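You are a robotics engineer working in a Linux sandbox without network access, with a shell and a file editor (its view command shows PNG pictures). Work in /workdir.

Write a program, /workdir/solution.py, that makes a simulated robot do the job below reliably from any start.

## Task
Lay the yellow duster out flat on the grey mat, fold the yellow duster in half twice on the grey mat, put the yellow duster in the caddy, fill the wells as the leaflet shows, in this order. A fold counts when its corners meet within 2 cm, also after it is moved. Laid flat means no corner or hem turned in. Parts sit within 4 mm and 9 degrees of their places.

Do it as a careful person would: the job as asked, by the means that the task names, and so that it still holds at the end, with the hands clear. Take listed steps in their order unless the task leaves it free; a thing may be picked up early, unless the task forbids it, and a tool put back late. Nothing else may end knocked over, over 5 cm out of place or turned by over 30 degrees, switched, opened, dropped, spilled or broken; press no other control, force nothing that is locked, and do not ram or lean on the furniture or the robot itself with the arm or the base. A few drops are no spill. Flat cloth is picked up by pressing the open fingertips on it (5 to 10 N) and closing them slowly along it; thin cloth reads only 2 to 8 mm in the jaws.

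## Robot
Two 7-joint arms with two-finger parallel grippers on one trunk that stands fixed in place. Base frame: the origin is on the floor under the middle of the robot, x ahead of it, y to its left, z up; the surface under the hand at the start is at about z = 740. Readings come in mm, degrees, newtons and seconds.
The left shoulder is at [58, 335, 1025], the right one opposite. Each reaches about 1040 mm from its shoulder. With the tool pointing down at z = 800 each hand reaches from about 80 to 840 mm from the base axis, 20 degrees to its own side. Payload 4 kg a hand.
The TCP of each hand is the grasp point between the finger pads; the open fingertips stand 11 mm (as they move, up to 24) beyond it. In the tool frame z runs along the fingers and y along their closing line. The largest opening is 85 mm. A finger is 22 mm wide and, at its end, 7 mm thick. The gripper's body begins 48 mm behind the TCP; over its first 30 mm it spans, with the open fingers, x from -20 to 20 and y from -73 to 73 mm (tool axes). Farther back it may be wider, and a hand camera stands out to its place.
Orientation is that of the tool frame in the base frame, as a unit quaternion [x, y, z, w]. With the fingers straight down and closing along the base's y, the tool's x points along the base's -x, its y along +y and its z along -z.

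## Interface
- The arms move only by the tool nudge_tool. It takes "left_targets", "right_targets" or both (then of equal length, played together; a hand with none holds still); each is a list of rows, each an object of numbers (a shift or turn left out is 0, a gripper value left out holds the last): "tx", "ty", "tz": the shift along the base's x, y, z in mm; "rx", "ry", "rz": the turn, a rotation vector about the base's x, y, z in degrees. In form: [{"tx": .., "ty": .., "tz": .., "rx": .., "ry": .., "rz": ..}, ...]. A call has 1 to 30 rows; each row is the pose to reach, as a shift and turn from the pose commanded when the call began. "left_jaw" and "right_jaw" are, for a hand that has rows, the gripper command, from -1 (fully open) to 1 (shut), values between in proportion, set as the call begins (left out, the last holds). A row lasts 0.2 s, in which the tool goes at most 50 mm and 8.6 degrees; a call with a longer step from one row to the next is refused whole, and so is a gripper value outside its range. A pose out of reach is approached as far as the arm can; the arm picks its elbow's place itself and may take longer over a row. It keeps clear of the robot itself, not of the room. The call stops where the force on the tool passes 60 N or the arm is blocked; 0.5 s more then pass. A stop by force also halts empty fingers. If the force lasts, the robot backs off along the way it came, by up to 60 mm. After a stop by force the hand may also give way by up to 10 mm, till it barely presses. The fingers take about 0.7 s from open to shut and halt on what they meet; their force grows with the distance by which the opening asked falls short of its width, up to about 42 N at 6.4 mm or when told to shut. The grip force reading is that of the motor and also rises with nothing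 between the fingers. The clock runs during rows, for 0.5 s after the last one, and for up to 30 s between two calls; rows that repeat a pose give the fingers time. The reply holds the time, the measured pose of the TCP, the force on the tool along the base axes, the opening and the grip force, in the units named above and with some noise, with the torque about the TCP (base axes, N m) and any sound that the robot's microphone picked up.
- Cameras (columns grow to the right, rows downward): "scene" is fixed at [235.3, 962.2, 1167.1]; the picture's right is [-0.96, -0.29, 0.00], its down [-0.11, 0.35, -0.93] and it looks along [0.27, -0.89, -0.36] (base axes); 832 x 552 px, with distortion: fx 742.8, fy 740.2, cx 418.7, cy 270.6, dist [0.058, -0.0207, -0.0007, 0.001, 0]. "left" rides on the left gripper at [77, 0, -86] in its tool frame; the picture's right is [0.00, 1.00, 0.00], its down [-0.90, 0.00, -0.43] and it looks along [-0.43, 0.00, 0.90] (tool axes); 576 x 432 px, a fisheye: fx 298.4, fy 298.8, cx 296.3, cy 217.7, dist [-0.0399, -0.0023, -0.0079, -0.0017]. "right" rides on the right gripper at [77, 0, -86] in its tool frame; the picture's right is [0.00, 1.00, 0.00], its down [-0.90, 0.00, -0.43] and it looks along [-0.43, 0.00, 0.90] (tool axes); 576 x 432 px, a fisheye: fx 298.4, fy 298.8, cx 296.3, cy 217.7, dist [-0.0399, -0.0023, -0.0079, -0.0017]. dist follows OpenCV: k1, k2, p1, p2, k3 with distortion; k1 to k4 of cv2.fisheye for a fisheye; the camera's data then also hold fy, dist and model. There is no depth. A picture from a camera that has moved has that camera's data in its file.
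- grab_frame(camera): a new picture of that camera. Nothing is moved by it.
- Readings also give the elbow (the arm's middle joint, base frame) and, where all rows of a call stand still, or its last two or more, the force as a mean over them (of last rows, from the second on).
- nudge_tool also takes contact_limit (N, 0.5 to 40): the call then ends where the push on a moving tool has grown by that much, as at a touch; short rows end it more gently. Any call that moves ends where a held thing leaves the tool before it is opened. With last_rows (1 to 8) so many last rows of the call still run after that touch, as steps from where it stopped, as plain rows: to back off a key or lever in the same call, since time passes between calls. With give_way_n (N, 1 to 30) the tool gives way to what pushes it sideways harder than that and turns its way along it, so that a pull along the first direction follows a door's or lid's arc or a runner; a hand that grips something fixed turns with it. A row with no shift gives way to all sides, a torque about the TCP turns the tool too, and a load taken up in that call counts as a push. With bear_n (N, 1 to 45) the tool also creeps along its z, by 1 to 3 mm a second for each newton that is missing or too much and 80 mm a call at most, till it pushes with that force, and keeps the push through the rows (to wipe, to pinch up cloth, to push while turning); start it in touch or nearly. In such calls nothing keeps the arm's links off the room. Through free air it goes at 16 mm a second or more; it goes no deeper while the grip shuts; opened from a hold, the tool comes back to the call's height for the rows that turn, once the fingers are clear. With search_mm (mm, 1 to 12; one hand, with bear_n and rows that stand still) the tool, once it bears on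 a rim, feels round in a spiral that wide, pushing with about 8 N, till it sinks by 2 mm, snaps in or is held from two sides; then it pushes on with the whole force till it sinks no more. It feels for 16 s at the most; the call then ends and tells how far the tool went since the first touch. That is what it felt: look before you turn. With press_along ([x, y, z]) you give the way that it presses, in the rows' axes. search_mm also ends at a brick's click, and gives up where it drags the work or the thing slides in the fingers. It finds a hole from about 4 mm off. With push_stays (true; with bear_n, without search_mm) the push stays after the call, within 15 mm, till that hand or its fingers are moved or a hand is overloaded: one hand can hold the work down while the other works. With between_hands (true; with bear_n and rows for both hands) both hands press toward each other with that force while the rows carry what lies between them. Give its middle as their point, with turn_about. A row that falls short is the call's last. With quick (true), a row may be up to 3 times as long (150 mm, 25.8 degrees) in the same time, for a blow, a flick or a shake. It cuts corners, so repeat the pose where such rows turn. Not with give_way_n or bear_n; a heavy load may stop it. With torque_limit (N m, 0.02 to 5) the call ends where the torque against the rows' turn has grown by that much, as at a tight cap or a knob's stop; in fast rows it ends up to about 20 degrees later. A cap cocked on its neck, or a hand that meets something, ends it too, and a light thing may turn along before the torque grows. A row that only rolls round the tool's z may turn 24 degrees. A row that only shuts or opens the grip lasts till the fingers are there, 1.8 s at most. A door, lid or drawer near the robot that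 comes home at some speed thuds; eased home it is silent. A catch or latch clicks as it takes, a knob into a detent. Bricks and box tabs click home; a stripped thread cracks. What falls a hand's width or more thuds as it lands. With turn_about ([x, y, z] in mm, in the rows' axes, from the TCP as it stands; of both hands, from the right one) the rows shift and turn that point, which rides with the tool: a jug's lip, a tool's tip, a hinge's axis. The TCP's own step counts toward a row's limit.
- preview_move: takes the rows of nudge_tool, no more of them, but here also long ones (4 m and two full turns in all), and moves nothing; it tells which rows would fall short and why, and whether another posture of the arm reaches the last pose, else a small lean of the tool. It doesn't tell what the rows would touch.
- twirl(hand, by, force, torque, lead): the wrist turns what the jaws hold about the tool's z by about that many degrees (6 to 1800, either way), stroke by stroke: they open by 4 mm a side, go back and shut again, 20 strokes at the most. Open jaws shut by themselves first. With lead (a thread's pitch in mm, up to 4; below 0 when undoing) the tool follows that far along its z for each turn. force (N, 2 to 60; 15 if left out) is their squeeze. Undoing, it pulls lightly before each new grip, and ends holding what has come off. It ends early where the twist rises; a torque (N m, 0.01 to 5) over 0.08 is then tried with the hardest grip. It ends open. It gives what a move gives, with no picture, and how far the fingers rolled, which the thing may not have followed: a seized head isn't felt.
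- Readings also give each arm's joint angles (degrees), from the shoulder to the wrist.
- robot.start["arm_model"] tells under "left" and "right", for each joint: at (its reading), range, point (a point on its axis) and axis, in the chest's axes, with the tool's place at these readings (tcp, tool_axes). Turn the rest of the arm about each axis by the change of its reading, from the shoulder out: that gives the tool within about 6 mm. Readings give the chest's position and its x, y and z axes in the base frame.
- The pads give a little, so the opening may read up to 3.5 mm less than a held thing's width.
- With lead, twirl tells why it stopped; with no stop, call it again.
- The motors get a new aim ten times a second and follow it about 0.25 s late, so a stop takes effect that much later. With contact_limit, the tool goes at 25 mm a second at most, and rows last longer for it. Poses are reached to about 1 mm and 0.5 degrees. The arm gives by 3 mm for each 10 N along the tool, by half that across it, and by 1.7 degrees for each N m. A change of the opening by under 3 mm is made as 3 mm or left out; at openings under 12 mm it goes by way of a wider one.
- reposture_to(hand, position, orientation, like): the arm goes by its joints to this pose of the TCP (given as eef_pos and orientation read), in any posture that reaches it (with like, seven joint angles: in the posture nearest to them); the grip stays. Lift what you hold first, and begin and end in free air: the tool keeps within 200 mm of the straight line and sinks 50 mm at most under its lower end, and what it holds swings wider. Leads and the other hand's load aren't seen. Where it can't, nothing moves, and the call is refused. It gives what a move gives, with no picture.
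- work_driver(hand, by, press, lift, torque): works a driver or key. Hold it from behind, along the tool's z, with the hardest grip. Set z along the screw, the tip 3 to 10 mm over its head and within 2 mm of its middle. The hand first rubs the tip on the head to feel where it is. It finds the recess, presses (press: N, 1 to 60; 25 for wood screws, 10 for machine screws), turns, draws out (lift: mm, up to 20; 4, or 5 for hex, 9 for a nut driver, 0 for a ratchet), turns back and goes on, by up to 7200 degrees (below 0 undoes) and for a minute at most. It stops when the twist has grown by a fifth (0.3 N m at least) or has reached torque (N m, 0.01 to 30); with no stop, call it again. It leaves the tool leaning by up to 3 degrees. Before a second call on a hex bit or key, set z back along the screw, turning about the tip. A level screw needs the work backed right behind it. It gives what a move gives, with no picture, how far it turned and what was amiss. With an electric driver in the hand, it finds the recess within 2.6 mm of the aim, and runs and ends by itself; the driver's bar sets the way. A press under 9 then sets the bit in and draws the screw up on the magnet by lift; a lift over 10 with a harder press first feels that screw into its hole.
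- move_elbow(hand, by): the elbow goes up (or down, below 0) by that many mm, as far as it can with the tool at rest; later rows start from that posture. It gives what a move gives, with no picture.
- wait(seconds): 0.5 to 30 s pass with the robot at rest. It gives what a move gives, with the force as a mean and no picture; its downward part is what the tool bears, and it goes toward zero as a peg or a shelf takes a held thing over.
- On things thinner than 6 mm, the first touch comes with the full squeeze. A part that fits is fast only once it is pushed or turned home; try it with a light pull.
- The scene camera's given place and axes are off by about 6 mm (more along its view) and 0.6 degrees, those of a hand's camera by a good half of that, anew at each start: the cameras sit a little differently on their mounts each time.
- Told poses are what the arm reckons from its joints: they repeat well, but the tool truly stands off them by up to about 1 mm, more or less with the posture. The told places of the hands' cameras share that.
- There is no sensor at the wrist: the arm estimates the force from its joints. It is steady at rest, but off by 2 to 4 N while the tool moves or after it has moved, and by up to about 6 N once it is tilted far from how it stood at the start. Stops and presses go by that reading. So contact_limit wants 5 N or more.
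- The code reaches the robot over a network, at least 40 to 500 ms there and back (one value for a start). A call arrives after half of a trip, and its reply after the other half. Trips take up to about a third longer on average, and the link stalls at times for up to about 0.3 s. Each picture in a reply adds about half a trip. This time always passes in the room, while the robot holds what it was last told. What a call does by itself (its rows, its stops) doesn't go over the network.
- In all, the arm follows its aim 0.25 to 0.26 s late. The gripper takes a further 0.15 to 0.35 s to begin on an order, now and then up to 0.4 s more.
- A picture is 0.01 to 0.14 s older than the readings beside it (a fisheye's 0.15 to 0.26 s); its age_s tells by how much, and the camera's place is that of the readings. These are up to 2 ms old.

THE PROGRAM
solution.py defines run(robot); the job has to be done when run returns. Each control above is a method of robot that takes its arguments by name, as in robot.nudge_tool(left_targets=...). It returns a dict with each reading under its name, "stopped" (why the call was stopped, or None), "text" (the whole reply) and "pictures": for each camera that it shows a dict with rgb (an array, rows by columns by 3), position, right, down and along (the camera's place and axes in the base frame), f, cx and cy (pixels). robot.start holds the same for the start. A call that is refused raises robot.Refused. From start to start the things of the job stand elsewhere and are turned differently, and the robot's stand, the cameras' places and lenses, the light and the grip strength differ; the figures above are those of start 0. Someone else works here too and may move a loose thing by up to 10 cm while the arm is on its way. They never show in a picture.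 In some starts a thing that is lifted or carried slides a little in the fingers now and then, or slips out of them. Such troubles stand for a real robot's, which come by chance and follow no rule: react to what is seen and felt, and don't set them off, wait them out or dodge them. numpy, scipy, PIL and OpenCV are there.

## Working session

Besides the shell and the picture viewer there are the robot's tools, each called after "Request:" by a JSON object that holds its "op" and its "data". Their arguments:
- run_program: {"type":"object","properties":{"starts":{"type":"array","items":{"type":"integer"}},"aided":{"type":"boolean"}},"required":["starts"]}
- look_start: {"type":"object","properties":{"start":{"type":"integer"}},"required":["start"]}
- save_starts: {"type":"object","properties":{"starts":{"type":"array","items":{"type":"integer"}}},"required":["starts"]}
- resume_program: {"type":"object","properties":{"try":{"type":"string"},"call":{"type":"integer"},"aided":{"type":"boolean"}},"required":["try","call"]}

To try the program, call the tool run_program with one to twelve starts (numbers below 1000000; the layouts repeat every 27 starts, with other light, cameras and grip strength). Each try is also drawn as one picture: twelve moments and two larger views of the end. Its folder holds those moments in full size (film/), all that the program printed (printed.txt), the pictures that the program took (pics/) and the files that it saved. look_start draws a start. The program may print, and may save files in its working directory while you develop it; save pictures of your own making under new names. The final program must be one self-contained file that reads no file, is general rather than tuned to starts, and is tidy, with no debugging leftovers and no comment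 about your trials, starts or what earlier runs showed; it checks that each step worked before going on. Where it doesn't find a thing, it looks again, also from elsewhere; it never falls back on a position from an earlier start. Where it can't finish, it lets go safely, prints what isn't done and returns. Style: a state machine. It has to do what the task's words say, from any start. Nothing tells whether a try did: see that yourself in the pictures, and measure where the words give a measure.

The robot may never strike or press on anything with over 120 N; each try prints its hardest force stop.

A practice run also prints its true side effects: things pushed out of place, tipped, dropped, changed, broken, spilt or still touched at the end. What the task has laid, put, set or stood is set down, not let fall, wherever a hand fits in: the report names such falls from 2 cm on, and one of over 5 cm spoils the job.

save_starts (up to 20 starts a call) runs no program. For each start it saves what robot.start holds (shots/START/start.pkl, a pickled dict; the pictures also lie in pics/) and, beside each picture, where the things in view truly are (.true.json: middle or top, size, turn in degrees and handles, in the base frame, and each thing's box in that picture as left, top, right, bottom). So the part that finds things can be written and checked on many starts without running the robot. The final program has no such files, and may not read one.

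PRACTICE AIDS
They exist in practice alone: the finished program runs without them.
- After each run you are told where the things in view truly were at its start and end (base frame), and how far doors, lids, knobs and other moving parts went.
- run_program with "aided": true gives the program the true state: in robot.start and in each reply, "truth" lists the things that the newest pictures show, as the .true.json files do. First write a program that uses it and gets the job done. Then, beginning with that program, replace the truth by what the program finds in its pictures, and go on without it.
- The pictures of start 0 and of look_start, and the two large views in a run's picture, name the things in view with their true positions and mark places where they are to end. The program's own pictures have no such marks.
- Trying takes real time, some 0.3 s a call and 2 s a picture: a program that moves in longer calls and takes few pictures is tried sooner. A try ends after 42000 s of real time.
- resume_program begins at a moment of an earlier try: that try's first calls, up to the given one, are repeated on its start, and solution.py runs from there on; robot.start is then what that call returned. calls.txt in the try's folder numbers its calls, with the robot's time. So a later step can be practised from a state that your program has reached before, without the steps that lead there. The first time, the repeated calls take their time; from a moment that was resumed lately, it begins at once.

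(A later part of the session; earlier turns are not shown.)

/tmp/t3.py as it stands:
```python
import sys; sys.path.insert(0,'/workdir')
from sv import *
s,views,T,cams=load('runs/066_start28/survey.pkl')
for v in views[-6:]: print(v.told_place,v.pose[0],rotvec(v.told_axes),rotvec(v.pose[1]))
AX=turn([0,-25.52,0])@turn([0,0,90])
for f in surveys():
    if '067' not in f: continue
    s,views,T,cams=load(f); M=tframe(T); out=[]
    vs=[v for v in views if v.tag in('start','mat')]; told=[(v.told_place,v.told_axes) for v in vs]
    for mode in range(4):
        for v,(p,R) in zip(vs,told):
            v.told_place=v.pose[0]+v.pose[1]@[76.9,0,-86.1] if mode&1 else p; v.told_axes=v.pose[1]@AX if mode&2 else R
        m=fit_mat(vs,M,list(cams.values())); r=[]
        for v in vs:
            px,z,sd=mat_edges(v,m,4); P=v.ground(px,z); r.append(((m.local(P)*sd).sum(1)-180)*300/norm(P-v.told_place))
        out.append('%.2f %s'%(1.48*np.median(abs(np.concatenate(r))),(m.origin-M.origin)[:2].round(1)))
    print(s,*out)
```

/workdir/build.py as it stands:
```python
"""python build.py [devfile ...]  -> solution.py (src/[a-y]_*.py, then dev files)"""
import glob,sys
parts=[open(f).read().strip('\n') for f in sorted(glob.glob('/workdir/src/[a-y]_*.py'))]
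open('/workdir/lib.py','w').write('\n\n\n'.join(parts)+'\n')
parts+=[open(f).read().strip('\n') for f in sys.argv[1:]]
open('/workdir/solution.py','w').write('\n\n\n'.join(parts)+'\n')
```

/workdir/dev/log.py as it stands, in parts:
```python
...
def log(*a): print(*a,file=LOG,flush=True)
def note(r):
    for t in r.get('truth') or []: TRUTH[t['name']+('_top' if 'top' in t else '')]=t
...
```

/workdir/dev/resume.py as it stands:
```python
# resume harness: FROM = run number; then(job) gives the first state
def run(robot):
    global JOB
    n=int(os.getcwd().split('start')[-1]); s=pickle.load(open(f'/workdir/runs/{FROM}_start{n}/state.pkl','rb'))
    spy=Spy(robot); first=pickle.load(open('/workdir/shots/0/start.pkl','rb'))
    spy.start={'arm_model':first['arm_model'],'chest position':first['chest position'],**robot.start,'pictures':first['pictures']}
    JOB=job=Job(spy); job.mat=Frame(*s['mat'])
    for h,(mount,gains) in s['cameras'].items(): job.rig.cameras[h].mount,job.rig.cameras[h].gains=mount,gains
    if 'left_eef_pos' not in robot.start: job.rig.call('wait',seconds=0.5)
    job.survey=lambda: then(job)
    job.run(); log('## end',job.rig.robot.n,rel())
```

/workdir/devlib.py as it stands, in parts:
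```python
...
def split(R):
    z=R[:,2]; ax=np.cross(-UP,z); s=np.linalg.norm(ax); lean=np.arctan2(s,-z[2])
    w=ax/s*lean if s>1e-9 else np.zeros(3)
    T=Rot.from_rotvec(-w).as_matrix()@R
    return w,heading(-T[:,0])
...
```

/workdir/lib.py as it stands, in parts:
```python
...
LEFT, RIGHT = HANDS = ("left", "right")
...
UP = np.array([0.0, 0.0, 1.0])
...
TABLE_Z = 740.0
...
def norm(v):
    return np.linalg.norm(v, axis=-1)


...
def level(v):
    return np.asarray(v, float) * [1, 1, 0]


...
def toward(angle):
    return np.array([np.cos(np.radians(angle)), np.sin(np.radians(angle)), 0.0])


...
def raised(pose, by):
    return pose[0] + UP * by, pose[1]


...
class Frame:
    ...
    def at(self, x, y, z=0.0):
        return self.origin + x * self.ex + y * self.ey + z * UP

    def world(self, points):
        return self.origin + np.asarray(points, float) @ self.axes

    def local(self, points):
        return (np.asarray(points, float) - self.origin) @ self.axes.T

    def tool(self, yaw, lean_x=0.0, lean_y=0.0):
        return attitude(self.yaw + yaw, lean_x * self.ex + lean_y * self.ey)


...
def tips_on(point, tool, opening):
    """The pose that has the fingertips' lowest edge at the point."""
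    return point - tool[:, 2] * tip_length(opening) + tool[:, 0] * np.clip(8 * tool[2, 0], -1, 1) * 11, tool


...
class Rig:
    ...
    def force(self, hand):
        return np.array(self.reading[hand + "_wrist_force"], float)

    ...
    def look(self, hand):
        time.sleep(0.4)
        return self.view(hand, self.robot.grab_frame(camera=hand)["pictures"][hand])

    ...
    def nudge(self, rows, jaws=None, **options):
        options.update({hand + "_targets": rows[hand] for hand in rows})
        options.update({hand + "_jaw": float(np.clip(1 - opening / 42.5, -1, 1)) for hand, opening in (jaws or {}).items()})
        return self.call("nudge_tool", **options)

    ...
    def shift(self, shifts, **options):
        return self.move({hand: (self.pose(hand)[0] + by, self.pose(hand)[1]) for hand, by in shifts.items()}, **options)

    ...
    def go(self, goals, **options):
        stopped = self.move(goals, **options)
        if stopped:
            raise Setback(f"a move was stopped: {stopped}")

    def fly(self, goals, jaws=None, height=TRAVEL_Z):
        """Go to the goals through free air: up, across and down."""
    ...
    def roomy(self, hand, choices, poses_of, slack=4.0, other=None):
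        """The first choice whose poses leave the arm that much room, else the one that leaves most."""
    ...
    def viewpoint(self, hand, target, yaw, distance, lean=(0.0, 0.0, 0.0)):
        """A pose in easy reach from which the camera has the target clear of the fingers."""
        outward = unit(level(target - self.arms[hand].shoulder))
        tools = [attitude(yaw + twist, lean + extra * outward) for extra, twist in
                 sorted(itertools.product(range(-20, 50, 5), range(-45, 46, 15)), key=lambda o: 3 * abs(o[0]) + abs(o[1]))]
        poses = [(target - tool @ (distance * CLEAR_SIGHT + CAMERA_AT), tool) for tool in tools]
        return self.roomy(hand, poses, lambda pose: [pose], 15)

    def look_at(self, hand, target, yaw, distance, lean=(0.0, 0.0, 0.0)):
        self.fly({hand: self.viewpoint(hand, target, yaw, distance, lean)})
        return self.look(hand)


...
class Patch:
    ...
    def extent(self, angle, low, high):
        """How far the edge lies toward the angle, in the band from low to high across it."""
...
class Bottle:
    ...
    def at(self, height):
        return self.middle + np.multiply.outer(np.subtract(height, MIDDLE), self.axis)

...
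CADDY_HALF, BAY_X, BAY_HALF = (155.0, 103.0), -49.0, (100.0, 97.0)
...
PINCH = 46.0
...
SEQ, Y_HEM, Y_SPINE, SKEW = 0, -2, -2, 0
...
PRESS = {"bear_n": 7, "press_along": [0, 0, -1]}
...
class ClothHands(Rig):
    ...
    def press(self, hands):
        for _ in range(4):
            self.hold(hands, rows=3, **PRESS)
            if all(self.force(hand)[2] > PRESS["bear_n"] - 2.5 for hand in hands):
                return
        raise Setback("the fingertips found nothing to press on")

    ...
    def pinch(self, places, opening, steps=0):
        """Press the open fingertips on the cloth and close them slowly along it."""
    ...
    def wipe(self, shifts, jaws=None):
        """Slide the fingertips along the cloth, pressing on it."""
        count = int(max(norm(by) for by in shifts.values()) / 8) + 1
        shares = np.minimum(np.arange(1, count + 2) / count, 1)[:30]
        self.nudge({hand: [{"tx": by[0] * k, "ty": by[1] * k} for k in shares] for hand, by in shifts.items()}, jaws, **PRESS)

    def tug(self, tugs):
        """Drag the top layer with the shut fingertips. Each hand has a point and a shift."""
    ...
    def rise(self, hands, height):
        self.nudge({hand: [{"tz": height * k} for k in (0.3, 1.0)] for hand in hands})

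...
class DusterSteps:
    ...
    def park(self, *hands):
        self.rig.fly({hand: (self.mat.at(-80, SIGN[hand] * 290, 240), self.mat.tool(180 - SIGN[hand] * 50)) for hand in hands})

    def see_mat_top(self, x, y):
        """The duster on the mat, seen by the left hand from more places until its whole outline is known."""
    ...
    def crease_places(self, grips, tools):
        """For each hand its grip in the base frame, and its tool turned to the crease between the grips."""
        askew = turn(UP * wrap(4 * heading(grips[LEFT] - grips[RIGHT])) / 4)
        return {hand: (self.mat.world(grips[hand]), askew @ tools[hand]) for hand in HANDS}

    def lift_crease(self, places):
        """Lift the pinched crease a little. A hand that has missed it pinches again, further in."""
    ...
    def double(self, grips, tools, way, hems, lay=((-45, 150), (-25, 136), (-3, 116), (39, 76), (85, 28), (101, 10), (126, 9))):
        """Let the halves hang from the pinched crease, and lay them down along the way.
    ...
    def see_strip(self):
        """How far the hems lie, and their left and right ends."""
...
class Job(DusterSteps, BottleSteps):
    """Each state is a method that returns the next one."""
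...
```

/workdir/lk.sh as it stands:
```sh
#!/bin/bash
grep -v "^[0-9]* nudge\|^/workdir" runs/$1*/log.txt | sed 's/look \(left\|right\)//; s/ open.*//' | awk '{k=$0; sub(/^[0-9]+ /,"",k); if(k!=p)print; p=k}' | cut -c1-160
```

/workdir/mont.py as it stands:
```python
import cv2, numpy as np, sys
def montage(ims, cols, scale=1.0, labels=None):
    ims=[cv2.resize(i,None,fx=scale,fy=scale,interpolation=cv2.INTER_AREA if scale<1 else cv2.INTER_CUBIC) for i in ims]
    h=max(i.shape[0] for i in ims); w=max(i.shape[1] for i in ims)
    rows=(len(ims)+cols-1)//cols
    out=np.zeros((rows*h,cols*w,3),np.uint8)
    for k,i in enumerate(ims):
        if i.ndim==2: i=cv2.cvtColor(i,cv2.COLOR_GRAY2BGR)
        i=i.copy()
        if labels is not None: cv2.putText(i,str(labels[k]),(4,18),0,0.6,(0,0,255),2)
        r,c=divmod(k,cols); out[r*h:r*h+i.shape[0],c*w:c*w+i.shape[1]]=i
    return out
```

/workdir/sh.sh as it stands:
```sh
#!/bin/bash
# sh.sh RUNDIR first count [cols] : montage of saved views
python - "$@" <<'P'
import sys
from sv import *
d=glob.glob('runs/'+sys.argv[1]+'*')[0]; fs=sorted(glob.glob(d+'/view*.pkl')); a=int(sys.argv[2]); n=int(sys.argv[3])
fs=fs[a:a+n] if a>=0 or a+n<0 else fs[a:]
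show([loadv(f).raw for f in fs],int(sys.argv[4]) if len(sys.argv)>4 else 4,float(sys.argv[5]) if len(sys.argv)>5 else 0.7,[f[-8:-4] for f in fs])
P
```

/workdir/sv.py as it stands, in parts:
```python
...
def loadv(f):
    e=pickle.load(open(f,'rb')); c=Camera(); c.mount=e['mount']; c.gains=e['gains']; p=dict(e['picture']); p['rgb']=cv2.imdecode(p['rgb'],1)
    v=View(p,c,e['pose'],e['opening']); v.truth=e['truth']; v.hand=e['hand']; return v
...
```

View /workdir/v/a.png

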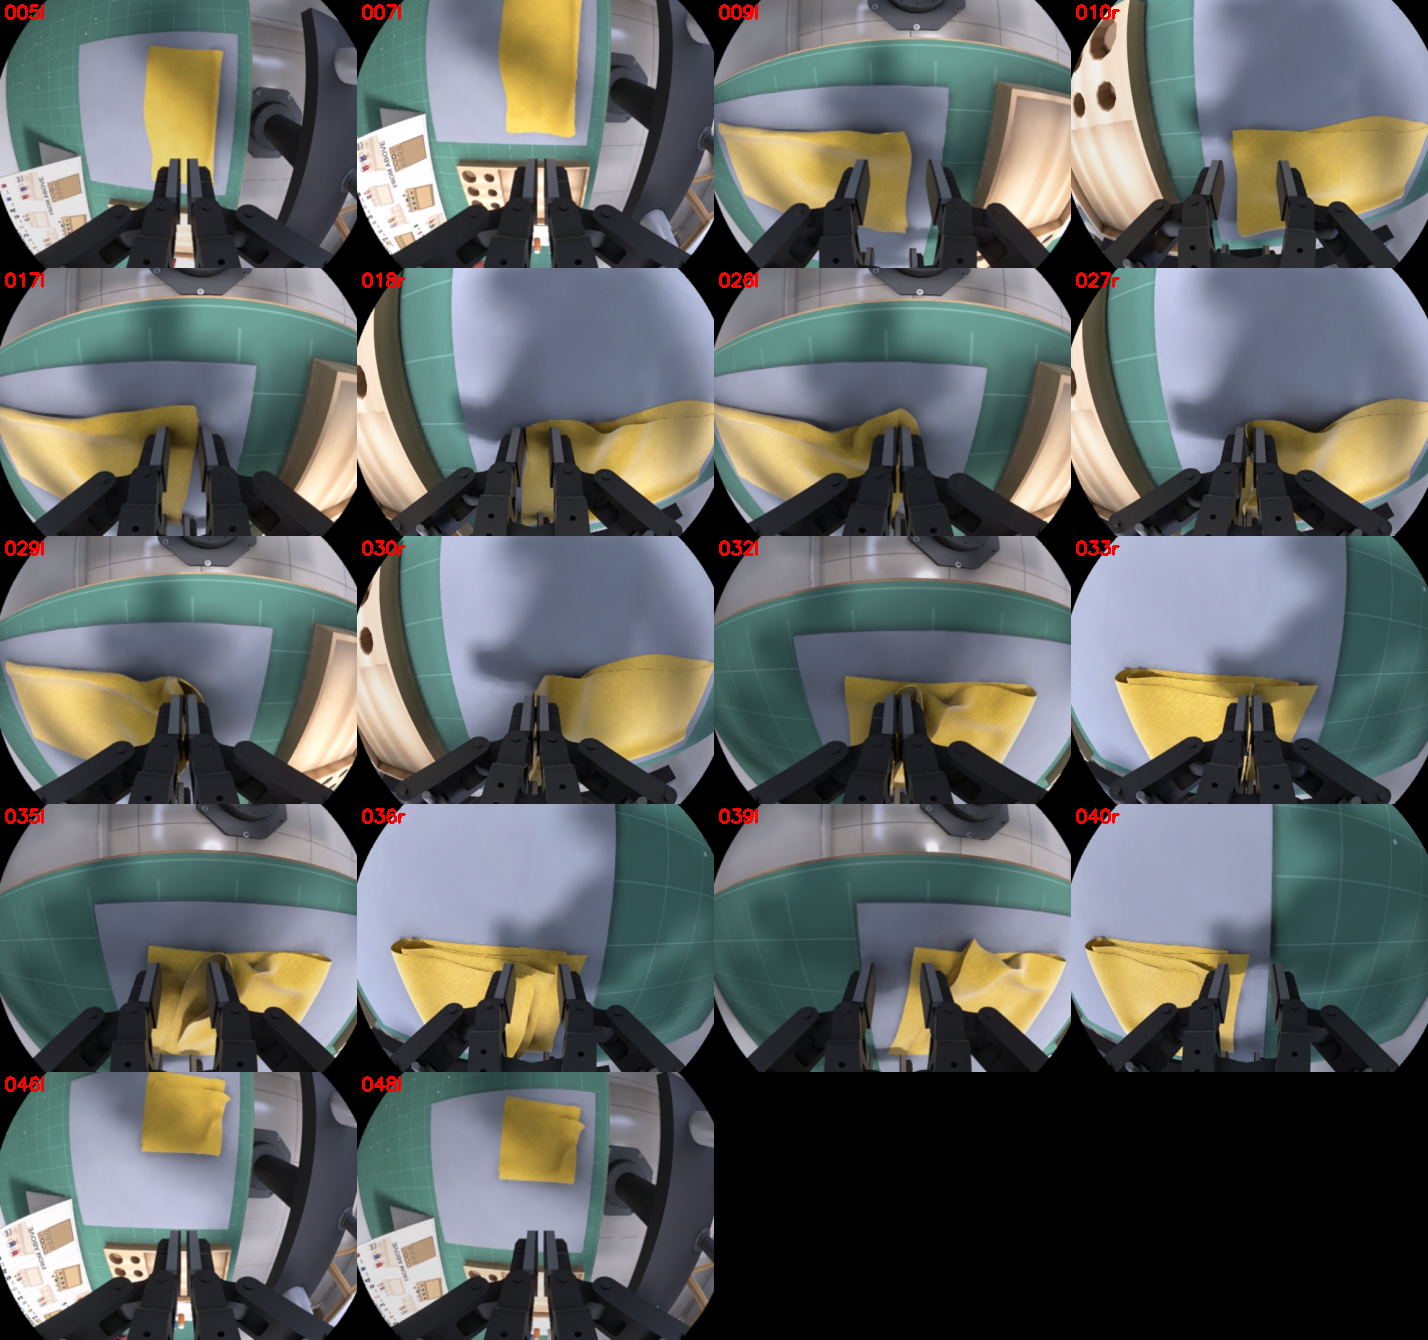

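```bash
cd /workdir && ./f2.sh 088 090 | cut -c1-170; cat dev/x3.py; cat dev/_cv.py; cat sv.py
```

```text
088 351 0 -2 -2   strip  -5, -4  10, -3 | pinched  -4, -5  -6, -2 | packet -16, -3  -9, 13 -17, -1 max 18 | end  -8,  0 -10, 10 -14, -2 max 14 ['[] 1.6 2.3']
088 352 1 -2 -2   strip  -5, -9  -8, -6 | pinched  -4, -5 -19, -2 | packet -21, -2  -3, 12 -15,  0 max 23 | end -14,  6  -4, 10 -14, -1 max 16 ['[] 1.6 2.3']
088 353 0 -2 -2   strip  -1, -4  -7,  0 | pinched  -5, -3 -14, -1 | packet -45, -3  -9, 24 -31,  0 max 45 | end -30,  7  -9, 14 -31, -1 max 31 ['[] 1.7 1.9']
088 354 1 -2 -5   strip  -7, -9  -9, -3 | pinched  -8, -8 -18, -1 | packet -21,  1  -8,  5 -18,  5 max 21 | end -10, 16  -7,  2 -16, 15 max 21 ['[] 1.9 2.4']
088 355 0 -2 -2   strip  -6,-11  -8, -4 | pinched  -4, -4 -14, -2 | packet -16, -1  -1, 41 -16,  0 max 44 | end   4, 23   2, 31 -17,  2 max 34 ['[] 1.5 2.4']
088 356 1 -2 -2   strip  -7, -5  -7,  1 | pinched  -5, -4 -12, -3 | packet -24, -1  -1, 12 -17,  1 max 26 | end -13,  4  -3, 12 -16, -2 max 19 ['[] 2.1 2.1']
088 357 0 -2 -2   strip  -5, -3  -7,  0 | pinched   5, -6   1,-10 | packet -18, -4   9, 35 -28,  0 max 50 | end -10,  5   7, 14 -27,  5 max 35 ['[] 2.0 2.4']
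088 358 1 -2 -5   strip  -3, -3  -7,  1 | pinched  -3, -1  -5, -5 | packet -25,  6   3, 16 -15,  1 max 29 | end -25,  6   3, 16 -15,  1 max 29 ['[] 2.0 2.3'] stow the lef
088 359 0 -2 -2   strip -18, -5 -12, -4 | pinched -17, -5 -16,-12 | packet -35,-10 -32,  4  -1,  0 max 36 | end -21, -3 -32,  6  -2,  0 max 32 ['[] 1.6 2.0']
088 360 1 -2 -2   strip  -3, -9  -7, -7 | pinched  -5, -6 -17, -3 | packet -24, -8 -15,  9 -22, -8 max 25 | end -20, -6 -16,  4 -19, -8 max 21 ['[] 1.5 2.0']
088 361 0 -2 -2   strip  -3, -6  -9, -5 | pinched   8, 11 -10, -8 | packet   0,-11  -7,  9 -16,-22 max 32 | end   7,  1  -5,  9 -14, -9 max 24 ['[] 1.6 2.9']
088 362 1 -2 -5   strip  -4,-12  -8, -5 | pinched  -4, -5  -9, -5 | packet -26,-10 -17, 11 -29, -7 max 29 | end -19,  1 -13, 11 -28, -3 max 28 ['[] 1.7 2.0']
090 363 0 2 -6    strip  -5, -5  -7,  2 | pinched  -5, -2  -4, -3 | packet -29, -4  -1, 10 -22, -5 max 31 | end -26,  5   1, 11 -22, -5 max 28 ['[] 1.6 1.9']
090 364 5 2 -6    strip  -7,  1  -5,  2 | pinched  -6, -2 -15, -1 | packet -28,  1   0, 16 -22,  1 max 32 | end -17,  0  -4, 13 -21, -3 max 23 ['[] 1.6 2.1']
090 365 0 6 -6    strip  -5, -5  -8,  2 | pinched  -5, -3 -15, -1 | packet -20, -4  -2, 10 -14, -3 max 23 | end -22,  1  -2,  7 -18,  5 max 22 ['[] 1.6 2.0']
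090 366 5 6 -6    strip  -4, -2  -8,  6 | pinched  -5, -1 -22,  2 | packet -14, 13 -31, -9 -10,  5 max 32 | end  -1, 26 -31, -8 -11,  7 max 45 ['[] 1.5 2.1']
090 367 0 2 0     strip  -4, -2  -9,  2 | pinched  -5, -7 -13, -5 | packet -15,  2  -7, 13  -7,  1 max 15 | end -10,  3 -10, 10  -6, -3 max 14 ['[] 1.6 2.3']
090 368 5 2 0     strip   0, -1  -8,  8 | pinched  14, 12  -3, -5 | packet  30, 12   5, 16  17,  1 max 32 | end  32, 15   6, 16  14,  3 max 35 ['[] 1.6 2.3']
090 369 0 6 0     strip  -4, -5  -7,  0 | pinched  -4, -5  -7, -2 | packet -34,-15 -20,  3 -32,-13 max 37 | end -23,-15 -24, -2 -27,-17 max 32 ['[] 1.7 2.0']
090 370 5 6 0     strip  -7,  4  -7,  4 | pinched  -8, -3  -8, -1 | packet  -4, -6 -10,  4  -1, -6 max 13 | end  -2, -3 -12,  6  -1, -3 max 14 ['[] 1.6 1.9']
090 371 0 2 3     strip  -3, -6  -8,  4 | pinched   1, -6  -2, -1 | packet  16, -3   6, 10   8, -2 max 16 | end  20,  0   6,  2  10,  0 max 20 ['[] 1.6 3.2']
090 372 5 2 3     strip  -1,  0  -8,  5 | pinched   3,  1  -6, -4 | packet   9,  4  -4, 17   4,  2 max 18 | end  15,  8  -4, 14   6,  2 max 19 ['[] 1.8 2.4']
090 373 0 6 3     strip  -5, -5  -8, -2 | pinched -15, -5 -16, -4 | packet  18, -5 -17,  4  30, -1 max 47 | end  13,  0 -12,  6  24,  4 max 36 ['[] 1.7 2.5']
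090 374 5 6 3     strip   0,  3  -7,  5 | pinched   3,  3   0, -7 | packet  78, -1  74,  7 -33,-41 max 117 | end  87, 34  80, 36 -59, -8 max 153 ['[] 1.7 2.0']
# experiment: truth-guided strip, variants of the second fold, slanted looks
def TC(self): return self.mat.local(TRUTH['yellow duster']['own_corners'])
def slanted(self,hand,point,angle,lean=30,distance=140):
    way=toward(self.mat.yaw+angle)
    return self.rig.viewpoint(hand,self.mat.world(point),self.mat.yaw+180+angle,distance,-lean*way)
def check_strip(self):
    hem,left,right=self.see_strip(); mat,rig=self.mat,self.rig
    for rnd in range(3):
        rig.fly({LEFT:slanted(self,LEFT,[hem,left,2],45),RIGHT:slanted(self,RIGHT,[hem,right,2],-45)},{LEFT:0,RIGHT:0})
        rig.look(LEFT); rig.look(RIGHT)
        c=TC(self); want={LEFT:np.array([-6,DY,0])-level(c[1]-c[2]),RIGHT:np.array([-6,DY,0])-level(c[0]-c[3])}
        dy=(want[LEFT][1]+want[RIGHT][1])/2
        self.note('want',want[LEFT].round(),want[RIGHT].round())
        if rnd==2 or max(abs(dy),abs(want[LEFT][0]),abs(want[RIGHT][0]))<3.5: break
        by={h:np.array([want[h][0],dy,0]) for h in HANDS}
        rig.tug({h:(mat.at(hem-65,y,3),(by[h]+1.3*unit(by[h]))@mat.axes) for h,y in ((LEFT,c[1][1]-35),(RIGHT,c[0][1]+35))})
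    self.smoothings+=1
    return self.fold_twice
def fold_twice(self):
    hem,left,right=self.see_strip()
    rig,mat,patch=self.rig,self.mat,self.duster
    c=TC(self); y=(c[0,1]+c[1,1])/2
    grips={LEFT:np.array([3-patch.extent(180,y-20,y+20),y+Y_SPINE,3]),RIGHT:np.array([patch.extent(0,y-20,y+20)-2,y+Y_HEM,1])}
    self.note("grips",grips[LEFT].round(1),grips[RIGHT].round(1),round(left),round(right))
    tools={LEFT:mat.tool(0),RIGHT:rig.roomy(RIGHT,[mat.tool(180,-lean) for lean in (16,13,10,7)],lambda tool:[tips_on(mat.world(grips[RIGHT]),tool,PINCH)],8)}
    places=self.crease_places(grips,tools)
    rig.fly({h:tips_on(p+UP*50,t,PINCH) for h,(p,t) in places.items()},dict.fromkeys(HANDS,PINCH))
    self.peek()
    rig.pinch(places,PINCH,7)
    self.peek()
    self.lift_crease(places)
    self.double(grips,tools,np.array([0,1.0,0]),np.clip(-mat.origin[1]-130,-105,-10),LAY)
    return self.check_packet
def check_packet(self):
    self.duster=patch=self.see_mat_top(-75,30); rig=self.rig
    self.note("packet",np.round(patch.size),round(patch.yaw))
    corner=patch.corner(-45); self.park(LEFT)
    for angle,lean in ((-45,30),(-45,45),(-5,35),(-85,35)):
        rig.fly({RIGHT:slanted(self,RIGHT,corner+[-6,6,2],angle,lean)},{RIGHT:0},TABLE_Z+60); rig.look(RIGHT)
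    return self.stow
Job.check_strip,Job.fold_twice,Job.check_packet=map(traced,(check_strip,fold_twice,check_packet))
DY=(0,5)[K%2]; Y_HEM=(2,6)[K//2%2]; Y_SPINE=(-6,0,3)[K//4]
LAY=[(-70,150),(-62,126),(-15,121),(10,110),(45,78),(88,30),(104,10),(126,9)]
log('## var',DY,Y_HEM,Y_SPINE)
Job.find_bottles=lambda self: None
from sv import *
import re
def seg_views(d,state,which=0):
    L=open(d+'/log.txt').read(); segs=[s for s in L.split('\n## ') if s.startswith(state)]
    if len(segs)<=which: return []
    return [loadv(f'{d}/view{int(n):03d}{h}.pkl') for n,h in re.findall(r'(\d+) look ([lr])',segs[which])]
def crop(v,ids=(0,1,2,3),r=60,k=3,mark=True):
    c=np.array(v.truth['yellow duster']['own_corners'],float); px=v.project(c); m=px[list(ids)].mean(0)
    im=cv2.warpAffine(v.raw,np.array([[k,0,k*(r-m[0])],[0,k,k*(r-m[1])]]),(2*r*k,2*r*k),flags=cv2.INTER_CUBIC)
    for i in ids if mark else ():
        p=tuple(int(x) for x in (px[i]-m+r)*k); cv2.circle(im,p,2,[(255,0,0),(0,160,0),(0,0,255),(255,0,255)][i],-1)
    return im
import glob,pickle,cv2,numpy as np
from lib import *
from mont import montage
np.set_printoptions(precision=2,suppress=True,linewidth=170)
def surveys(): return sorted(glob.glob('/workdir/runs/*/survey.pkl'),key=lambda f:int(f.split('start')[1].split('/')[0])%27)
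def load(f):
    d=pickle.load(open(f,'rb')); mounts={h:Camera() for h in HANDS}; views=[]
    for e in d['log']:
        p=dict(e['picture']); p['rgb']=cv2.imdecode(p['rgb'],1)
        v=View(p,mounts[e['hand']],e['pose'],e['opening']); v.tag=e['tag']; v.hand=e['hand']; views.append(v)
    for h in HANDS: mounts[h].balance([v for v in views if v.hand==h])
    return int(f.split('start')[1].split('/')[0]),views,d['truth'],mounts
def tframe(T,name='grey mat',z=744):
    t=T[name]; return Frame([*t['centre'][:2],z],wrap(t['yaw']+90))
def show(ims,cols,scale=1,labels=None): cv2.imwrite('/workdir/v/a.png',montage([np.clip(i[...,::-1] if i.ndim==3 else i,0,255).astype(np.uint8) for i in ims],cols,scale,labels))
def loadv(f):
    e=pickle.load(open(f,'rb')); c=Camera(); c.mount=e['mount']; c.gains=e['gains']; p=dict(e['picture']); p['rgb']=cv2.imdecode(p['rgb'],1)
    v=View(p,c,e['pose'],e['opening']); v.truth=e['truth']; v.hand=e['hand']; return v
def loadmat(d):
    s=pickle.load(open(d+'/state.pkl','rb')); return Frame(*s['mat'])
```

```bash
cd /workdir && cat dev/starts.py && cat > dev/x5.py <<'E'
# experiment: crease-pinch second fold, then truth-guided tugs on the top half
def TC(self): return self.mat.local(TRUTH['yellow duster']['own_corners'])
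def slanted(self,hand,point,angle,lean=35,distance=140):
    way=toward(self.mat.yaw+angle)
    return self.rig.viewpoint(hand,self.mat.world(point),self.mat.yaw+180+angle,distance,-lean*way)
def fold_twice(self):
    hem,left,right=self.see_strip()
    rig,mat,patch,y=self.rig,self.mat,self.duster,(left+right)/2
    grips={LEFT:np.array([3-patch.extent(180,y-20,y+20),y+Y_SPINE,3]),RIGHT:np.array([patch.extent(0,y-20,y+20)-2,y+Y_HEM,1])}
    self.note("grips",grips[LEFT].round(1),grips[RIGHT].round(1),round(left),round(right))
    tools={LEFT:mat.tool(0),RIGHT:rig.roomy(RIGHT,[mat.tool(180,-lean) for lean in (16,13,10,7)],lambda tool:[tips_on(mat.world(grips[RIGHT]),tool,PINCH)],8)}
    places=self.crease_places(grips,tools)
    rig.fly({h:tips_on(p+UP*50,t,PINCH) for h,(p,t) in places.items()},dict.fromkeys(HANDS,PINCH))
    rig.pinch(places,PINCH,7)
    rig.look(RIGHT)
    self.lift_crease(places)
    self.double(grips,tools,np.array([0,1.0,0]),np.clip(-mat.origin[1]-130,-105,-10),LAY)
    return self.check_packet
def see_corner(self,corner):
    for angle in (-60,-30):
        self.rig.fly({RIGHT:slanted(self,RIGHT,corner+[-10,10,2],angle)},{RIGHT:0},TABLE_Z+60); self.rig.look(RIGHT)
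    return TC(self)
def check_packet(self):
    self.duster=patch=self.see_mat_top(-75,30); rig=self.rig; mat=self.mat
    self.note("packet",np.round(patch.size),round(patch.yaw))
    corner=patch.corner(-45); self.park(LEFT)
    for rnd in range(3):
        c=see_corner(self,corner)
        by=level(c[2]+GOAL-(c[0]+c[3])/2)
        if norm(by)<6 or rnd==2: break
        by=by*1.3; self.note('tug',by.round())
        point=np.array([c[:,0].min()-INSIDE,c[:,1].max()+INSIDE,6])
        rig.tug({RIGHT:(mat.world(point),by@mat.axes)})
    self.duster=self.see_mat_top(-75,30)
    return self.stow
def check_stowed(self):
    self.rig.look_at(LEFT,self.caddy.at(BAY_X,0),90,300)
Job.fold_twice,Job.check_packet,Job.check_stowed=map(traced,(fold_twice,check_packet,check_stowed))
Job.peek=lambda self:None
GOAL=np.array([-5,2,0]); Y_HEM=-1; Y_SPINE=-4; INSIDE=(14,30)[K%2]
LAY=[(-70,150),(-62,126),(-15,121),(10,110),(45,78),(88,30),(104,10),(126,9)]
log('## var',INSIDE)
E
cat > dev/t2.py <<'E'
FROM='088'
def then(job):
    job.smoothings=1
    return job.fold_twice
E
echo "K=0" > dev/k0.py; python build.py dev/log.py dev/k0.py dev/x5.py dev/resume.py dev/t2.py && python -c "import solution" ; rm -f log.txt
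```

```text
STARTS=list(range(363,375))
START=int(os.getcwd().split('start')[-1]) if 'start' in os.getcwd() else 0
K={s:k for k,s in enumerate(STARTS)}.get(START,0)
```

Request:
{"op": "resume_program", "data": {"try": "088_start351", "call": 122, "aided": true}}

```text
start 351: the program ran to its end; ended at 330 s after 67 calls; force stops 0; side effects: sk cloth is still touched; picture: runs/093_start351/film.png
truly, at the start (base frame, mm): yellow duster middle [739.0, -464.0, 741.0], its own corners [[927.0, -582.0, 741.0], [858.0, -287.0, 742.0], [562.0, -350.0, 744.0], [630.0, -644.0, 738.0]], 100% lying open; grey mat top [545.0, -169.0, 744.0], turned -91.0 degrees; caddy top [466.0, 158.0, 746.0], turned -89.0 degrees; caddy middle [515.0, 159.0, 755.0], turned -89.0 degrees; silver paint bottle middle [384.0, 324.0, 783.0], turned 54.0 degrees; gold paint bottle middle [563.0, 388.0, 783.0], turned -92.0 degrees; black paint bottle middle [565.0, 322.0, 783.0], turned 179.0 degrees; white glue bottle middle [426.0, 380.0, 792.0], turned -155.0 degrees; red paint dauber middle [505.0, 299.0, 776.0], turned -138.0 degrees; blue paint dauber middle [513.0, 457.0, 751.0], turned 176.0 degrees; green paint dauber middle [411.0, 445.0, 770.0], turned -172.0 degrees; orange paint dauber middle [483.0, 378.0, 776.0], turned -108.0 degrees; grey mat middle [545.0, -169.0, 742.0], turned -91.0 degrees; bottle board middle [523.0, 361.0, 743.0], turned -93.0 degrees; caddy leaflet middle [871.0, 126.0, 873.0], turned -99.0 degrees
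truly, at the end (base frame, mm): yellow duster middle [459.0, 60.0, 767.0], its own corners [[526.0, 0.0, 746.0], [529.0, -18.0, 745.0], [514.0, -27.0, 748.0], [495.0, -15.0, 756.0]], 28% lying open; grey mat top [546.0, -169.0, 744.0], turned -91.0 degrees; caddy top [466.0, 158.0, 746.0], turned -89.0 degrees; caddy middle [515.0, 159.0, 755.0], turned -89.0 degrees; silver paint bottle middle [384.0, 324.0, 783.0], turned 54.0 degrees; gold paint bottle middle [563.0, 388.0, 783.0], turned -92.0 degrees; black paint bottle middle [565.0, 322.0, 783.0], turned 179.0 degrees; white glue bottle middle [426.0, 380.0, 792.0], turned -155.0 degrees; red paint dauber middle [505.0, 299.0, 776.0], turned -138.0 degrees; blue paint dauber middle [513.0, 457.0, 751.0], turned 176.0 degrees; green paint dauber middle [411.0, 445.0, 770.0], turned -172.0 degrees; orange paint dauber middle [483.0, 378.0, 776.0], turned -108.0 degrees; bottle board middle [523.0, 361.0, 743.0], turned -93.0 degrees; grey mat middle [546.0, -169.0, 742.0], turned -91.0 degrees; caddy leaflet middle [871.0, 126.0, 873.0], turned -99.0 degrees
stow: the left hand does not hold the duster
```

```bash
cd /workdir; ./lk.sh 093; cat runs/093*/printed.txt | tail
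```

```text
## var 14
## fold_twice 0 [[-7, -150, 4], [-4, 151, 4], [-14, 154, 1], [-2, -146, 4]] top 17
3  [[-7, -150, 4], [-4, 151, 4], [-14, 154, 1], [-2, -146, 4]] top 17
#> grips [-138.5   -0.5    3. ] [3.5 2.5 1. ] 153 -146
24  [[-9, -135, 3], [-18, 136, 4], [-9, 138, 1], [-9, -127, 2]] top 26
#> lost [] 2.0 2.3
## check_packet 31 [[-10, -16, 6], [10, 0, 1], [-3, -13, 4], [-22, -15, 5]] top 21
34  [[-10, -16, 6], [10, 0, 1], [-3, -13, 4], [-22, -15, 5]] top 21
#> packet [169. 159.] 6
37  [[-10, -16, 6], [10, 0, 1], [-3, -13, 4], [-22, -15, 5]] top 21
#> tug [10.  6. -0.]
46  [[1, -10, 4], [10, 0, 1], [-3, -12, 4], [-22, -14, 6]] top 21
## stow 51 [[1, -10, 4], [10, 0, 1], [-3, -12, 4], [-22, -14, 6]] top 21
54  [[1, -10, 4], [10, 0, 1], [-3, -12, 4], [-22, -14, 6]] top 21
!! stow the left hand does not hold the duster
## end 67 [[-23, 169, 2], [-19, 152, 1], [-34, 142, 4], [-53, 154, 12]] top 52
stow: the left hand does not hold the duster
```

```bash
cd /workdir && cat > dev/x4.py <<'E'
def TC(self): return self.mat.local(TRUTH['yellow duster']['own_corners'])
def rub(self,point,by,force=7,lean=0,opening=0,lift=0):
    rig,mat=self.rig,self.mat; hand=RIGHT; tool=mat.tool(180,lean,0)
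    pose=tips_on(mat.world(point),tool,opening); c=TC(self)
    rig.fly({hand:raised(pose,25)},{hand:opening},TABLE_Z+60); rig.go({hand:raised(pose,2)})
    PRESS['bear_n']=force
    rig.press([hand]); by=np.array([*by,0.])
    if lift:
        rig.nudge({hand:[{'tz':lift}]}); rig.shift({hand:by@mat.axes},step=6)
    else: rig.wipe({hand:by@mat.axes})
    f=rig.force(hand); rig.rise([hand],30); rig.look(hand); d=TC(self)-c
    self.note('rub',by[:2],'F',force,'lean',lean,'open',opening,'lift',lift,f.round(),'top..bottom',d[[2,1,0,3],:2].round().astype(int).tolist())
def neaten(self):
    self.park(LEFT); self.rig.look(LEFT)
    for by,k in (((0,-14),{}),((14,0),{}),((0,-8),dict(lift=4)),((-12,0),dict(lift=4)),((12,0),dict(force=15)),((-12,0),dict(lean=15)),((12,0),dict(opening=30)),((-12,0),dict(force=4)),((12,0),{}),((-12,0),dict(force=25)),((12,0),dict(force=25,lean=20))):
        c=TC(self); rub(self,c[2]*[1,1,0]+[-24,22,7],by,**k)
E
python build.py dev/log.py dev/x4.py dev/resume.py dev/t3.py; cat dev/t3.py; python - <<'E'
from sv import *
v=loadv(sorted(glob.glob('runs/093*/view*'))[-1]); print(v.truth['yellow duster'])
E
tail -22 runs/093*/log.txt | cut -c1-150; ./sh.sh 093 -8 8 4 0.6
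```

```text
FROM='088'
def then(job):
    job.duster=job.see_mat_top(-75,-60)
    return lambda: neaten(job)
{'name': 'yellow duster', 'centre': [471.0, -109.0, 748.0], 'corners': [[400.0, -40.0, 758.0], [408.0, -195.0, 749.0], [555.0, -170.0, 745.0], [535.0, -30.0, 753.0]], 'top_z': 765.0, 'own_corners': [[546.0, -180.0, 748.0], [555.0, -170.0, 745.0], [542.0, -182.0, 748.0], [523.0, -183.0, 750.0]], 'lies_open': 0.27}
49 nudge t300 r p[459, -459, 985] F[1, 0, 0] w0.0 g18 q[-29, 20, -15, 95, 5, 66, 62]  
50 nudge t302 l p[470, -140, 1025] F[-1, 2, 2] w3.9 g0 q[46, 48, -9, 38, 7, 95, 38]  
51 look left [[1, -10, 4], [10, 0, 1], [-3, -12, 4], [-22, -14, 6]] top 21 open 0.27
## stow 51 [[1, -10, 4], [10, 0, 1], [-3, -12, 4], [-22, -14, 6]] top 21 open 0.27
52 nudge t304 r p[459, -458, 984] F[0, -1, 1] w0.0 g18 q[-29, 19, -15, 96, 5, 66, 62]  
53 nudge t308 l p[555, 142, 977] F[0, 3, 0] w85.0 g0 q[18, 33, -4, 74, 2, 73, 48]  
54 look left [[1, -10, 4], [10, 0, 1], [-3, -12, 4], [-22, -14, 6]] top 21 open 0.27
55 nudge t312 l p[450, -33, 870] F[0, 1, 0] w50.3 g0 q[49, 40, 11, 82, -8, 59, -36]  
56 look left [[1, -10, 4], [10, 0, 1], [-3, -12, 4], [-22, -14, 6]] top 21 open 0.27
57 nudge t315 l p[470, -24, 832] F[-1, 2, 0] w50.3 g0 q[-9, 53, -41, 108, -41, 18, 24]  
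58 nudge t317 l p[470, -24, 782] F[0, 3, 1] w50.3 g0 q[-9, 60, -42, 107, -40, 14, 28]  
59 nudge t318 l p[470, -43, 782] F[1, 3, 0] w50.3 g0 q[-6, 60, -42, 107, -41, 12, 27]  
60 nudge t319 l p[469, -39, 781] F[0, 1, 0] w42.5 g0 q[-7, 61, -42, 107, -41, 12, 27]  
61 nudge t320 l p[470, -36, 780] F[0, 2, -1] w34.3 g0 q[-8, 61, -42, 107, -41, 13, 28]  
62 nudge t322 l p[470, -33, 778] F[1, 2, -1] w26.5 g0 q[-8, 61, -42, 107, -40, 12, 28]  
63 nudge t323 l p[471, -29, 776] F[0, 1, 0] w18.3 g0 q[-8, 61, -42, 107, -40, 12, 28]  
64 nudge t324 l p[470, -26, 774] F[0, 2, -2] w10.5 g0 q[-9, 62, -42, 107, -40, 12, 29]  
65 nudge t325 l p[470, -23, 772] F[0, 1, 0] w0.8 g22 q[-9, 62, -42, 107, -40, 12, 29]  
66 nudge t326 l p[470, -19, 806] F[-2, 3, 0] w0.8 g22 q[-10, 57, -42, 108, -40, 15, 27]  
67 nudge t330 l p[465, 153, 814] F[0, 1, -1] w0.4 g22 q[-21, 44, -31, 114, -31, 28, 25]  
!! stow the left hand does not hold the duster
## end 67 [[-23, 169, 2], [-19, 152, 1], [-34, 142, 4], [-53, 154, 12]] top 52 open 0.28
```

Request:
{"op": "resume_program", "data": {"try": "091_start351", "call": 170, "aided": true}}

```text
start 351: the program ran to its end; ended at 362 s after 86 calls; force stops 0; side effects: none; picture: runs/094_start351/film.png
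truly, at the start (base frame, mm): yellow duster middle [739.0, -464.0, 741.0], its own corners [[927.0, -582.0, 741.0], [858.0, -287.0, 742.0], [562.0, -350.0, 744.0], [630.0, -644.0, 738.0]], 100% lying open; grey mat top [545.0, -169.0, 744.0], turned -91.0 degrees; caddy top [466.0, 158.0, 746.0], turned -89.0 degrees; caddy middle [515.0, 159.0, 755.0], turned -89.0 degrees; silver paint bottle middle [384.0, 324.0, 783.0], turned 54.0 degrees; gold paint bottle middle [563.0, 388.0, 783.0], turned -92.0 degrees; black paint bottle middle [565.0, 322.0, 783.0], turned 179.0 degrees; white glue bottle middle [426.0, 380.0, 792.0], turned -155.0 degrees; red paint dauber middle [505.0, 299.0, 776.0], turned -138.0 degrees; blue paint dauber middle [513.0, 457.0, 751.0], turned 176.0 degrees; green paint dauber middle [411.0, 445.0, 770.0], turned -172.0 degrees; orange paint dauber middle [483.0, 378.0, 776.0], turned -108.0 degrees; grey mat middle [545.0, -169.0, 742.0], turned -91.0 degrees; bottle board middle [523.0, 361.0, 743.0], turned -93.0 degrees; caddy leaflet middle [871.0, 126.0, 873.0], turned -99.0 degrees
truly, at the end (base frame, mm): yellow duster middle [475.0, -240.0, 748.0], its own corners [[541.0, -338.0, 745.0], [532.0, -315.0, 747.0], [534.0, -300.0, 751.0], [542.0, -318.0, 745.0]], 28% lying open; grey mat top [545.0, -169.0, 744.0], turned -91.0 degrees; caddy top [466.0, 158.0, 746.0], turned -89.0 degrees; caddy middle [515.0, 159.0, 755.0], turned -89.0 degrees; silver paint bottle middle [384.0, 324.0, 783.0], turned 54.0 degrees; gold paint bottle middle [563.0, 388.0, 783.0], turned -92.0 degrees; black paint bottle middle [565.0, 322.0, 783.0], turned 179.0 degrees; white glue bottle middle [426.0, 380.0, 792.0], turned -155.0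 degrees; red paint dauber middle [505.0, 299.0, 776.0], turned -138.0 degrees; blue paint dauber middle [513.0, 457.0, 751.0], turned 176.0 degrees; green paint dauber middle [411.0, 445.0, 770.0], turned -172.0 degrees; orange paint dauber middle [483.0, 378.0, 776.0], turned -108.0 degrees; grey mat middle [545.0, -169.0, 742.0], turned -91.0 degrees; bottle board middle [523.0, 361.0, 743.0], turned -93.0 degrees; caddy leaflet middle [871.0, 126.0, 873.0], turned -99.0 degrees
```

```bash
cd /workdir; grep '#>\|!!' runs/094*/log.txt; cat runs/094*/printed.txt | tail
```

```text
#> rub [  0. -14.] F 7 lean 0 open 0 lift 0 [0. 3. 6.] top..bottom [[-2, -9], [-1, -5], [-1, -3], [0, 0]]
#> rub [14.  0.] F 7 lean 0 open 0 lift 0 [-3. -0.  6.] top..bottom [[11, 2], [4, 0], [2, 0], [0, 0]]
#> rub [ 0. -8.] F 7 lean 0 open 0 lift 4 [ 0. -1.  1.] top..bottom [[-3, -3], [0, 0], [0, 0], [0, 0]]
#> rub [-12.   0.] F 7 lean 0 open 0 lift 4 [ 2. -1.  0.] top..bottom [[-5, -1], [0, 0], [0, 0], [0, 0]]
#> rub [12.  0.] F 15 lean 0 open 0 lift 0 [-7.  0. 16.] top..bottom [[8, 3], [4, 0], [1, 0], [1, 0]]
#> rub [-12.   0.] F 7 lean 15 open 0 lift 0 [ 4. -0.  5.] top..bottom [[-10, -1], [-9, -1], [-2, -1], [0, 0]]
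#> rub [12.  0.] F 7 lean 0 open 30 lift 0 [-5.  0.  8.] top..bottom [[11, 2], [9, 1], [0, 0], [0, 0]]
#> rub [-12.   0.] F 4 lean 0 open 0 lift 0 [ 3. -1.  3.] top..bottom [[-9, -2], [-6, -1], [-2, 0], [0, 0]]
#> rub [12.  0.] F 7 lean 0 open 0 lift 0 [-4. -0.  6.] top..bottom [[9, 2], [6, 0], [3, 0], [0, 0]]
#> rub [-12.   0.] F 25 lean 0 open 0 lift 0 [ 9. -0. 22.] top..bottom [[-8, -2], [-4, 0], [-1, 0], [0, 0]]
#> rub [12.  0.] F 25 lean 20 open 0 lift 0 [-9. -0. 24.] top..bottom [[10, 1], [8, 1], [4, 0], [1, 0]]
```

View /workdir/v/a.png

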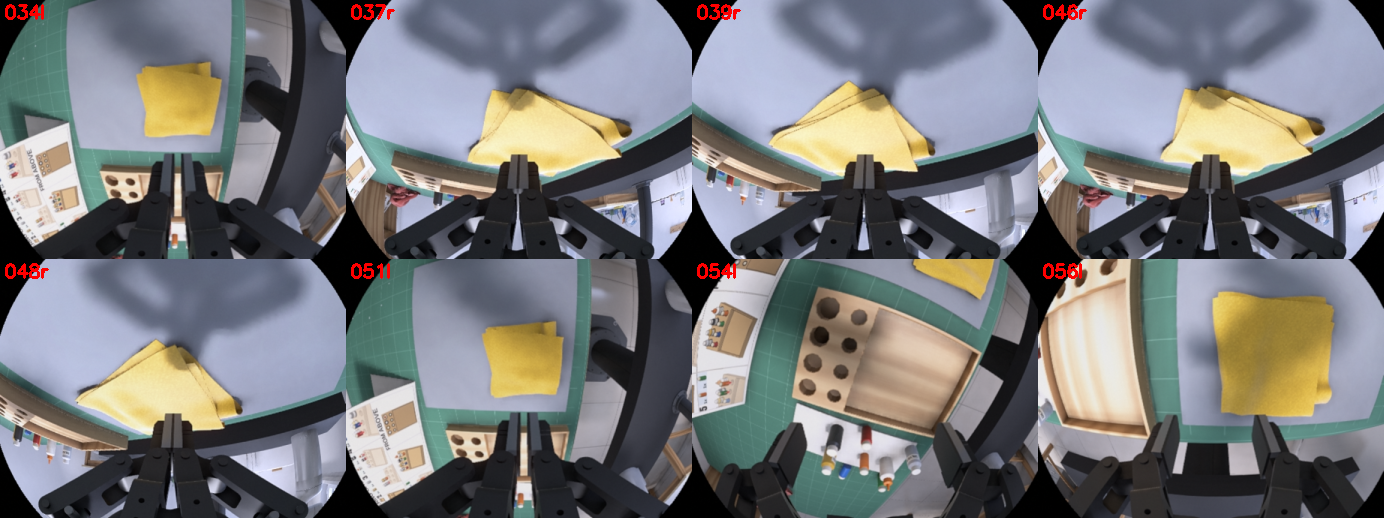

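```bash
cd /workdir && python - <<'E'
import glob,re,numpy as np
def arr(l):
    m=re.search(r'(\[\[.*\]\]) top',l); return np.array(eval(m[1]),float) if m else None
for d in sorted(glob.glob('runs/08[3-9]_*')+glob.glob('runs/09[0-3]_*')):
    try: L=open(d+'/log.txt').read()
    except: continue
    if '## stow' not in L: continue
    seg=L[L.index('## stow'):].split('\n'); c=arr(seg[0])
    ws=[(float(m[1]),int(m[2])) for l in seg for m in [re.search(r' l p.* w([\d.]+) g(\d+)',l)] if m]
    g=[w for w,f in ws if f>10][:5]
    e=[arr(l) for l in seg if l.startswith('## ')][-1]
    if e is None: continue
    dd=(e-e[2])-(c-c[2])
    print(d[5:8],d[-3:],g,dd[[0,3,1],:2].astype(int).tolist(),re.findall('!! (.*)',L[L.index('## stow'):]))
E
```

```text
083 271 [3.5, 3.5, 3.5, 3.5, 3.5] [[-2, 8], [-12, -7], [6, 9]] []
083 272 [2.0, 2.0, 2.0, 2.0] [[2, 6], [1, 2], [4, -7]] []
083 273 [3.2, 2.8, 2.8, 2.8, 2.8] [[12, 28], [6, 3], [-16, -24]] []
083 275 [0.9, 0.9, 0.3] [[23, 31], [2, 2], [1, -1]] ['stow the left hand does not hold the duster']
083 276 [3.1, 2.9, 2.9, 3.1] [[30, 19], [15, 11], [29, -9]] []
083 279 [1.6, 1.6, 1.6, 1.6] [[40, 125], [24, 106], [31, 89]] []
083 282 [2.8, 2.8, 2.8, 2.8, 2.8] [[-3, -4], [-2, -10], [7, 6]] []
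083 287 [4.1, 4.1, 4.1, 4.1, 4.1] [[11, 7], [4, 0], [20, 9]] []
083 293 [2.4, 2.0, 2.0, 2.4] [[2, 1], [3, 1], [1, -1]] []
083 294 [2.3, 2.0, 2.0, 2.9] [[-2, 2], [0, 0], [-1, -2]] []
088 351 [1.6, 1.6, 1.6, 1.6] [[8, 3], [3, -1], [-1, -3]] []
088 352 [9.9, 9.9, 9.9, 9.9] [[7, 8], [1, -1], [-1, -2]] []
088 353 [2.4, 1.9, 1.9, 2.9] [[15, 10], [0, -1], [0, -10]] []
088 354 [1.9, 1.9, 1.9, 1.9] [[11, 15], [2, 10], [1, -3]] []
088 355 [2.0, 2.0, 2.0, 2.0] [[20, 24], [-1, 2], [3, -10]] []
088 356 [1.6, 1.6, 1.6, 1.6] [[11, 5], [1, -3], [-2, 0]] []
088 357 [10.9, 10.9, 10.9, 10.4] [[8, 9], [1, 5], [-2, -21]] []
088 358 [0.0, 0.0] [[0, 0], [0, 0], [0, 0]] ['stow the left hand does not hold the duster']
088 359 [2.0, 1.6, 1.6, 2.0] [[14, 7], [-1, 0], [0, 2]] []
088 360 [2.0, 1.5, 1.5, 1.5] [[4, 2], [3, 0], [-1, -5]] []
088 361 [1.9, 1.9, 1.9, 1.9] [[7, 12], [2, 13], [2, 0]] []
088 362 [1.7, 1.7, 1.7, 1.7] [[7, 11], [1, 4], [4, 0]] []
090 363 [11.5, 9.6, 9.6, 9.6] [[3, 9], [0, 0], [2, 1]] []
090 364 [1.6, 1.6, 1.6, 1.6, 1.6] [[11, -1], [1, -4], [-4, -3]] []
090 365 [6.4, 6.8, 6.4] [[-2, 5], [-4, 8], [0, -3]] []
090 366 [2.1, 2.1, 2.1, 2.1] [[13, 13], [-1, 2], [0, 1]] []
090 367 [1.6, 1.6, 1.6, 1.6] [[5, 1], [1, -4], [-3, -3]] []
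090 368 [2.0, 2.0, 2.0, 2.0] [[2, 3], [-3, 2], [1, 0]] []
090 369 [1.7, 1.7, 1.7, 1.7] [[11, 0], [5, -4], [-4, -5]] []
090 370 [1.9, 1.6, 1.6, 1.9] [[2, 3], [0, 3], [-2, 2]] []
090 371 [2.0, 2.0, 2.0, 2.4] [[4, 3], [2, 2], [0, -8]] []
090 372 [1.8, 1.8, 1.8, 1.8] [[6, 4], [2, 0], [0, -3]] []
090 373 [2.0, 2.0, 2.0, 2.0] [[-5, 5], [-6, 5], [5, 2]] []
090 374 [1.7, 1.7, 1.7, 2.0] [[9, 35], [-26, 33], [6, 29]] []
093 351 [0.8, 0.8, 0.4] [[7, 25], [0, 14], [2, -2]] ['stow the left hand does not hold the duster']
```

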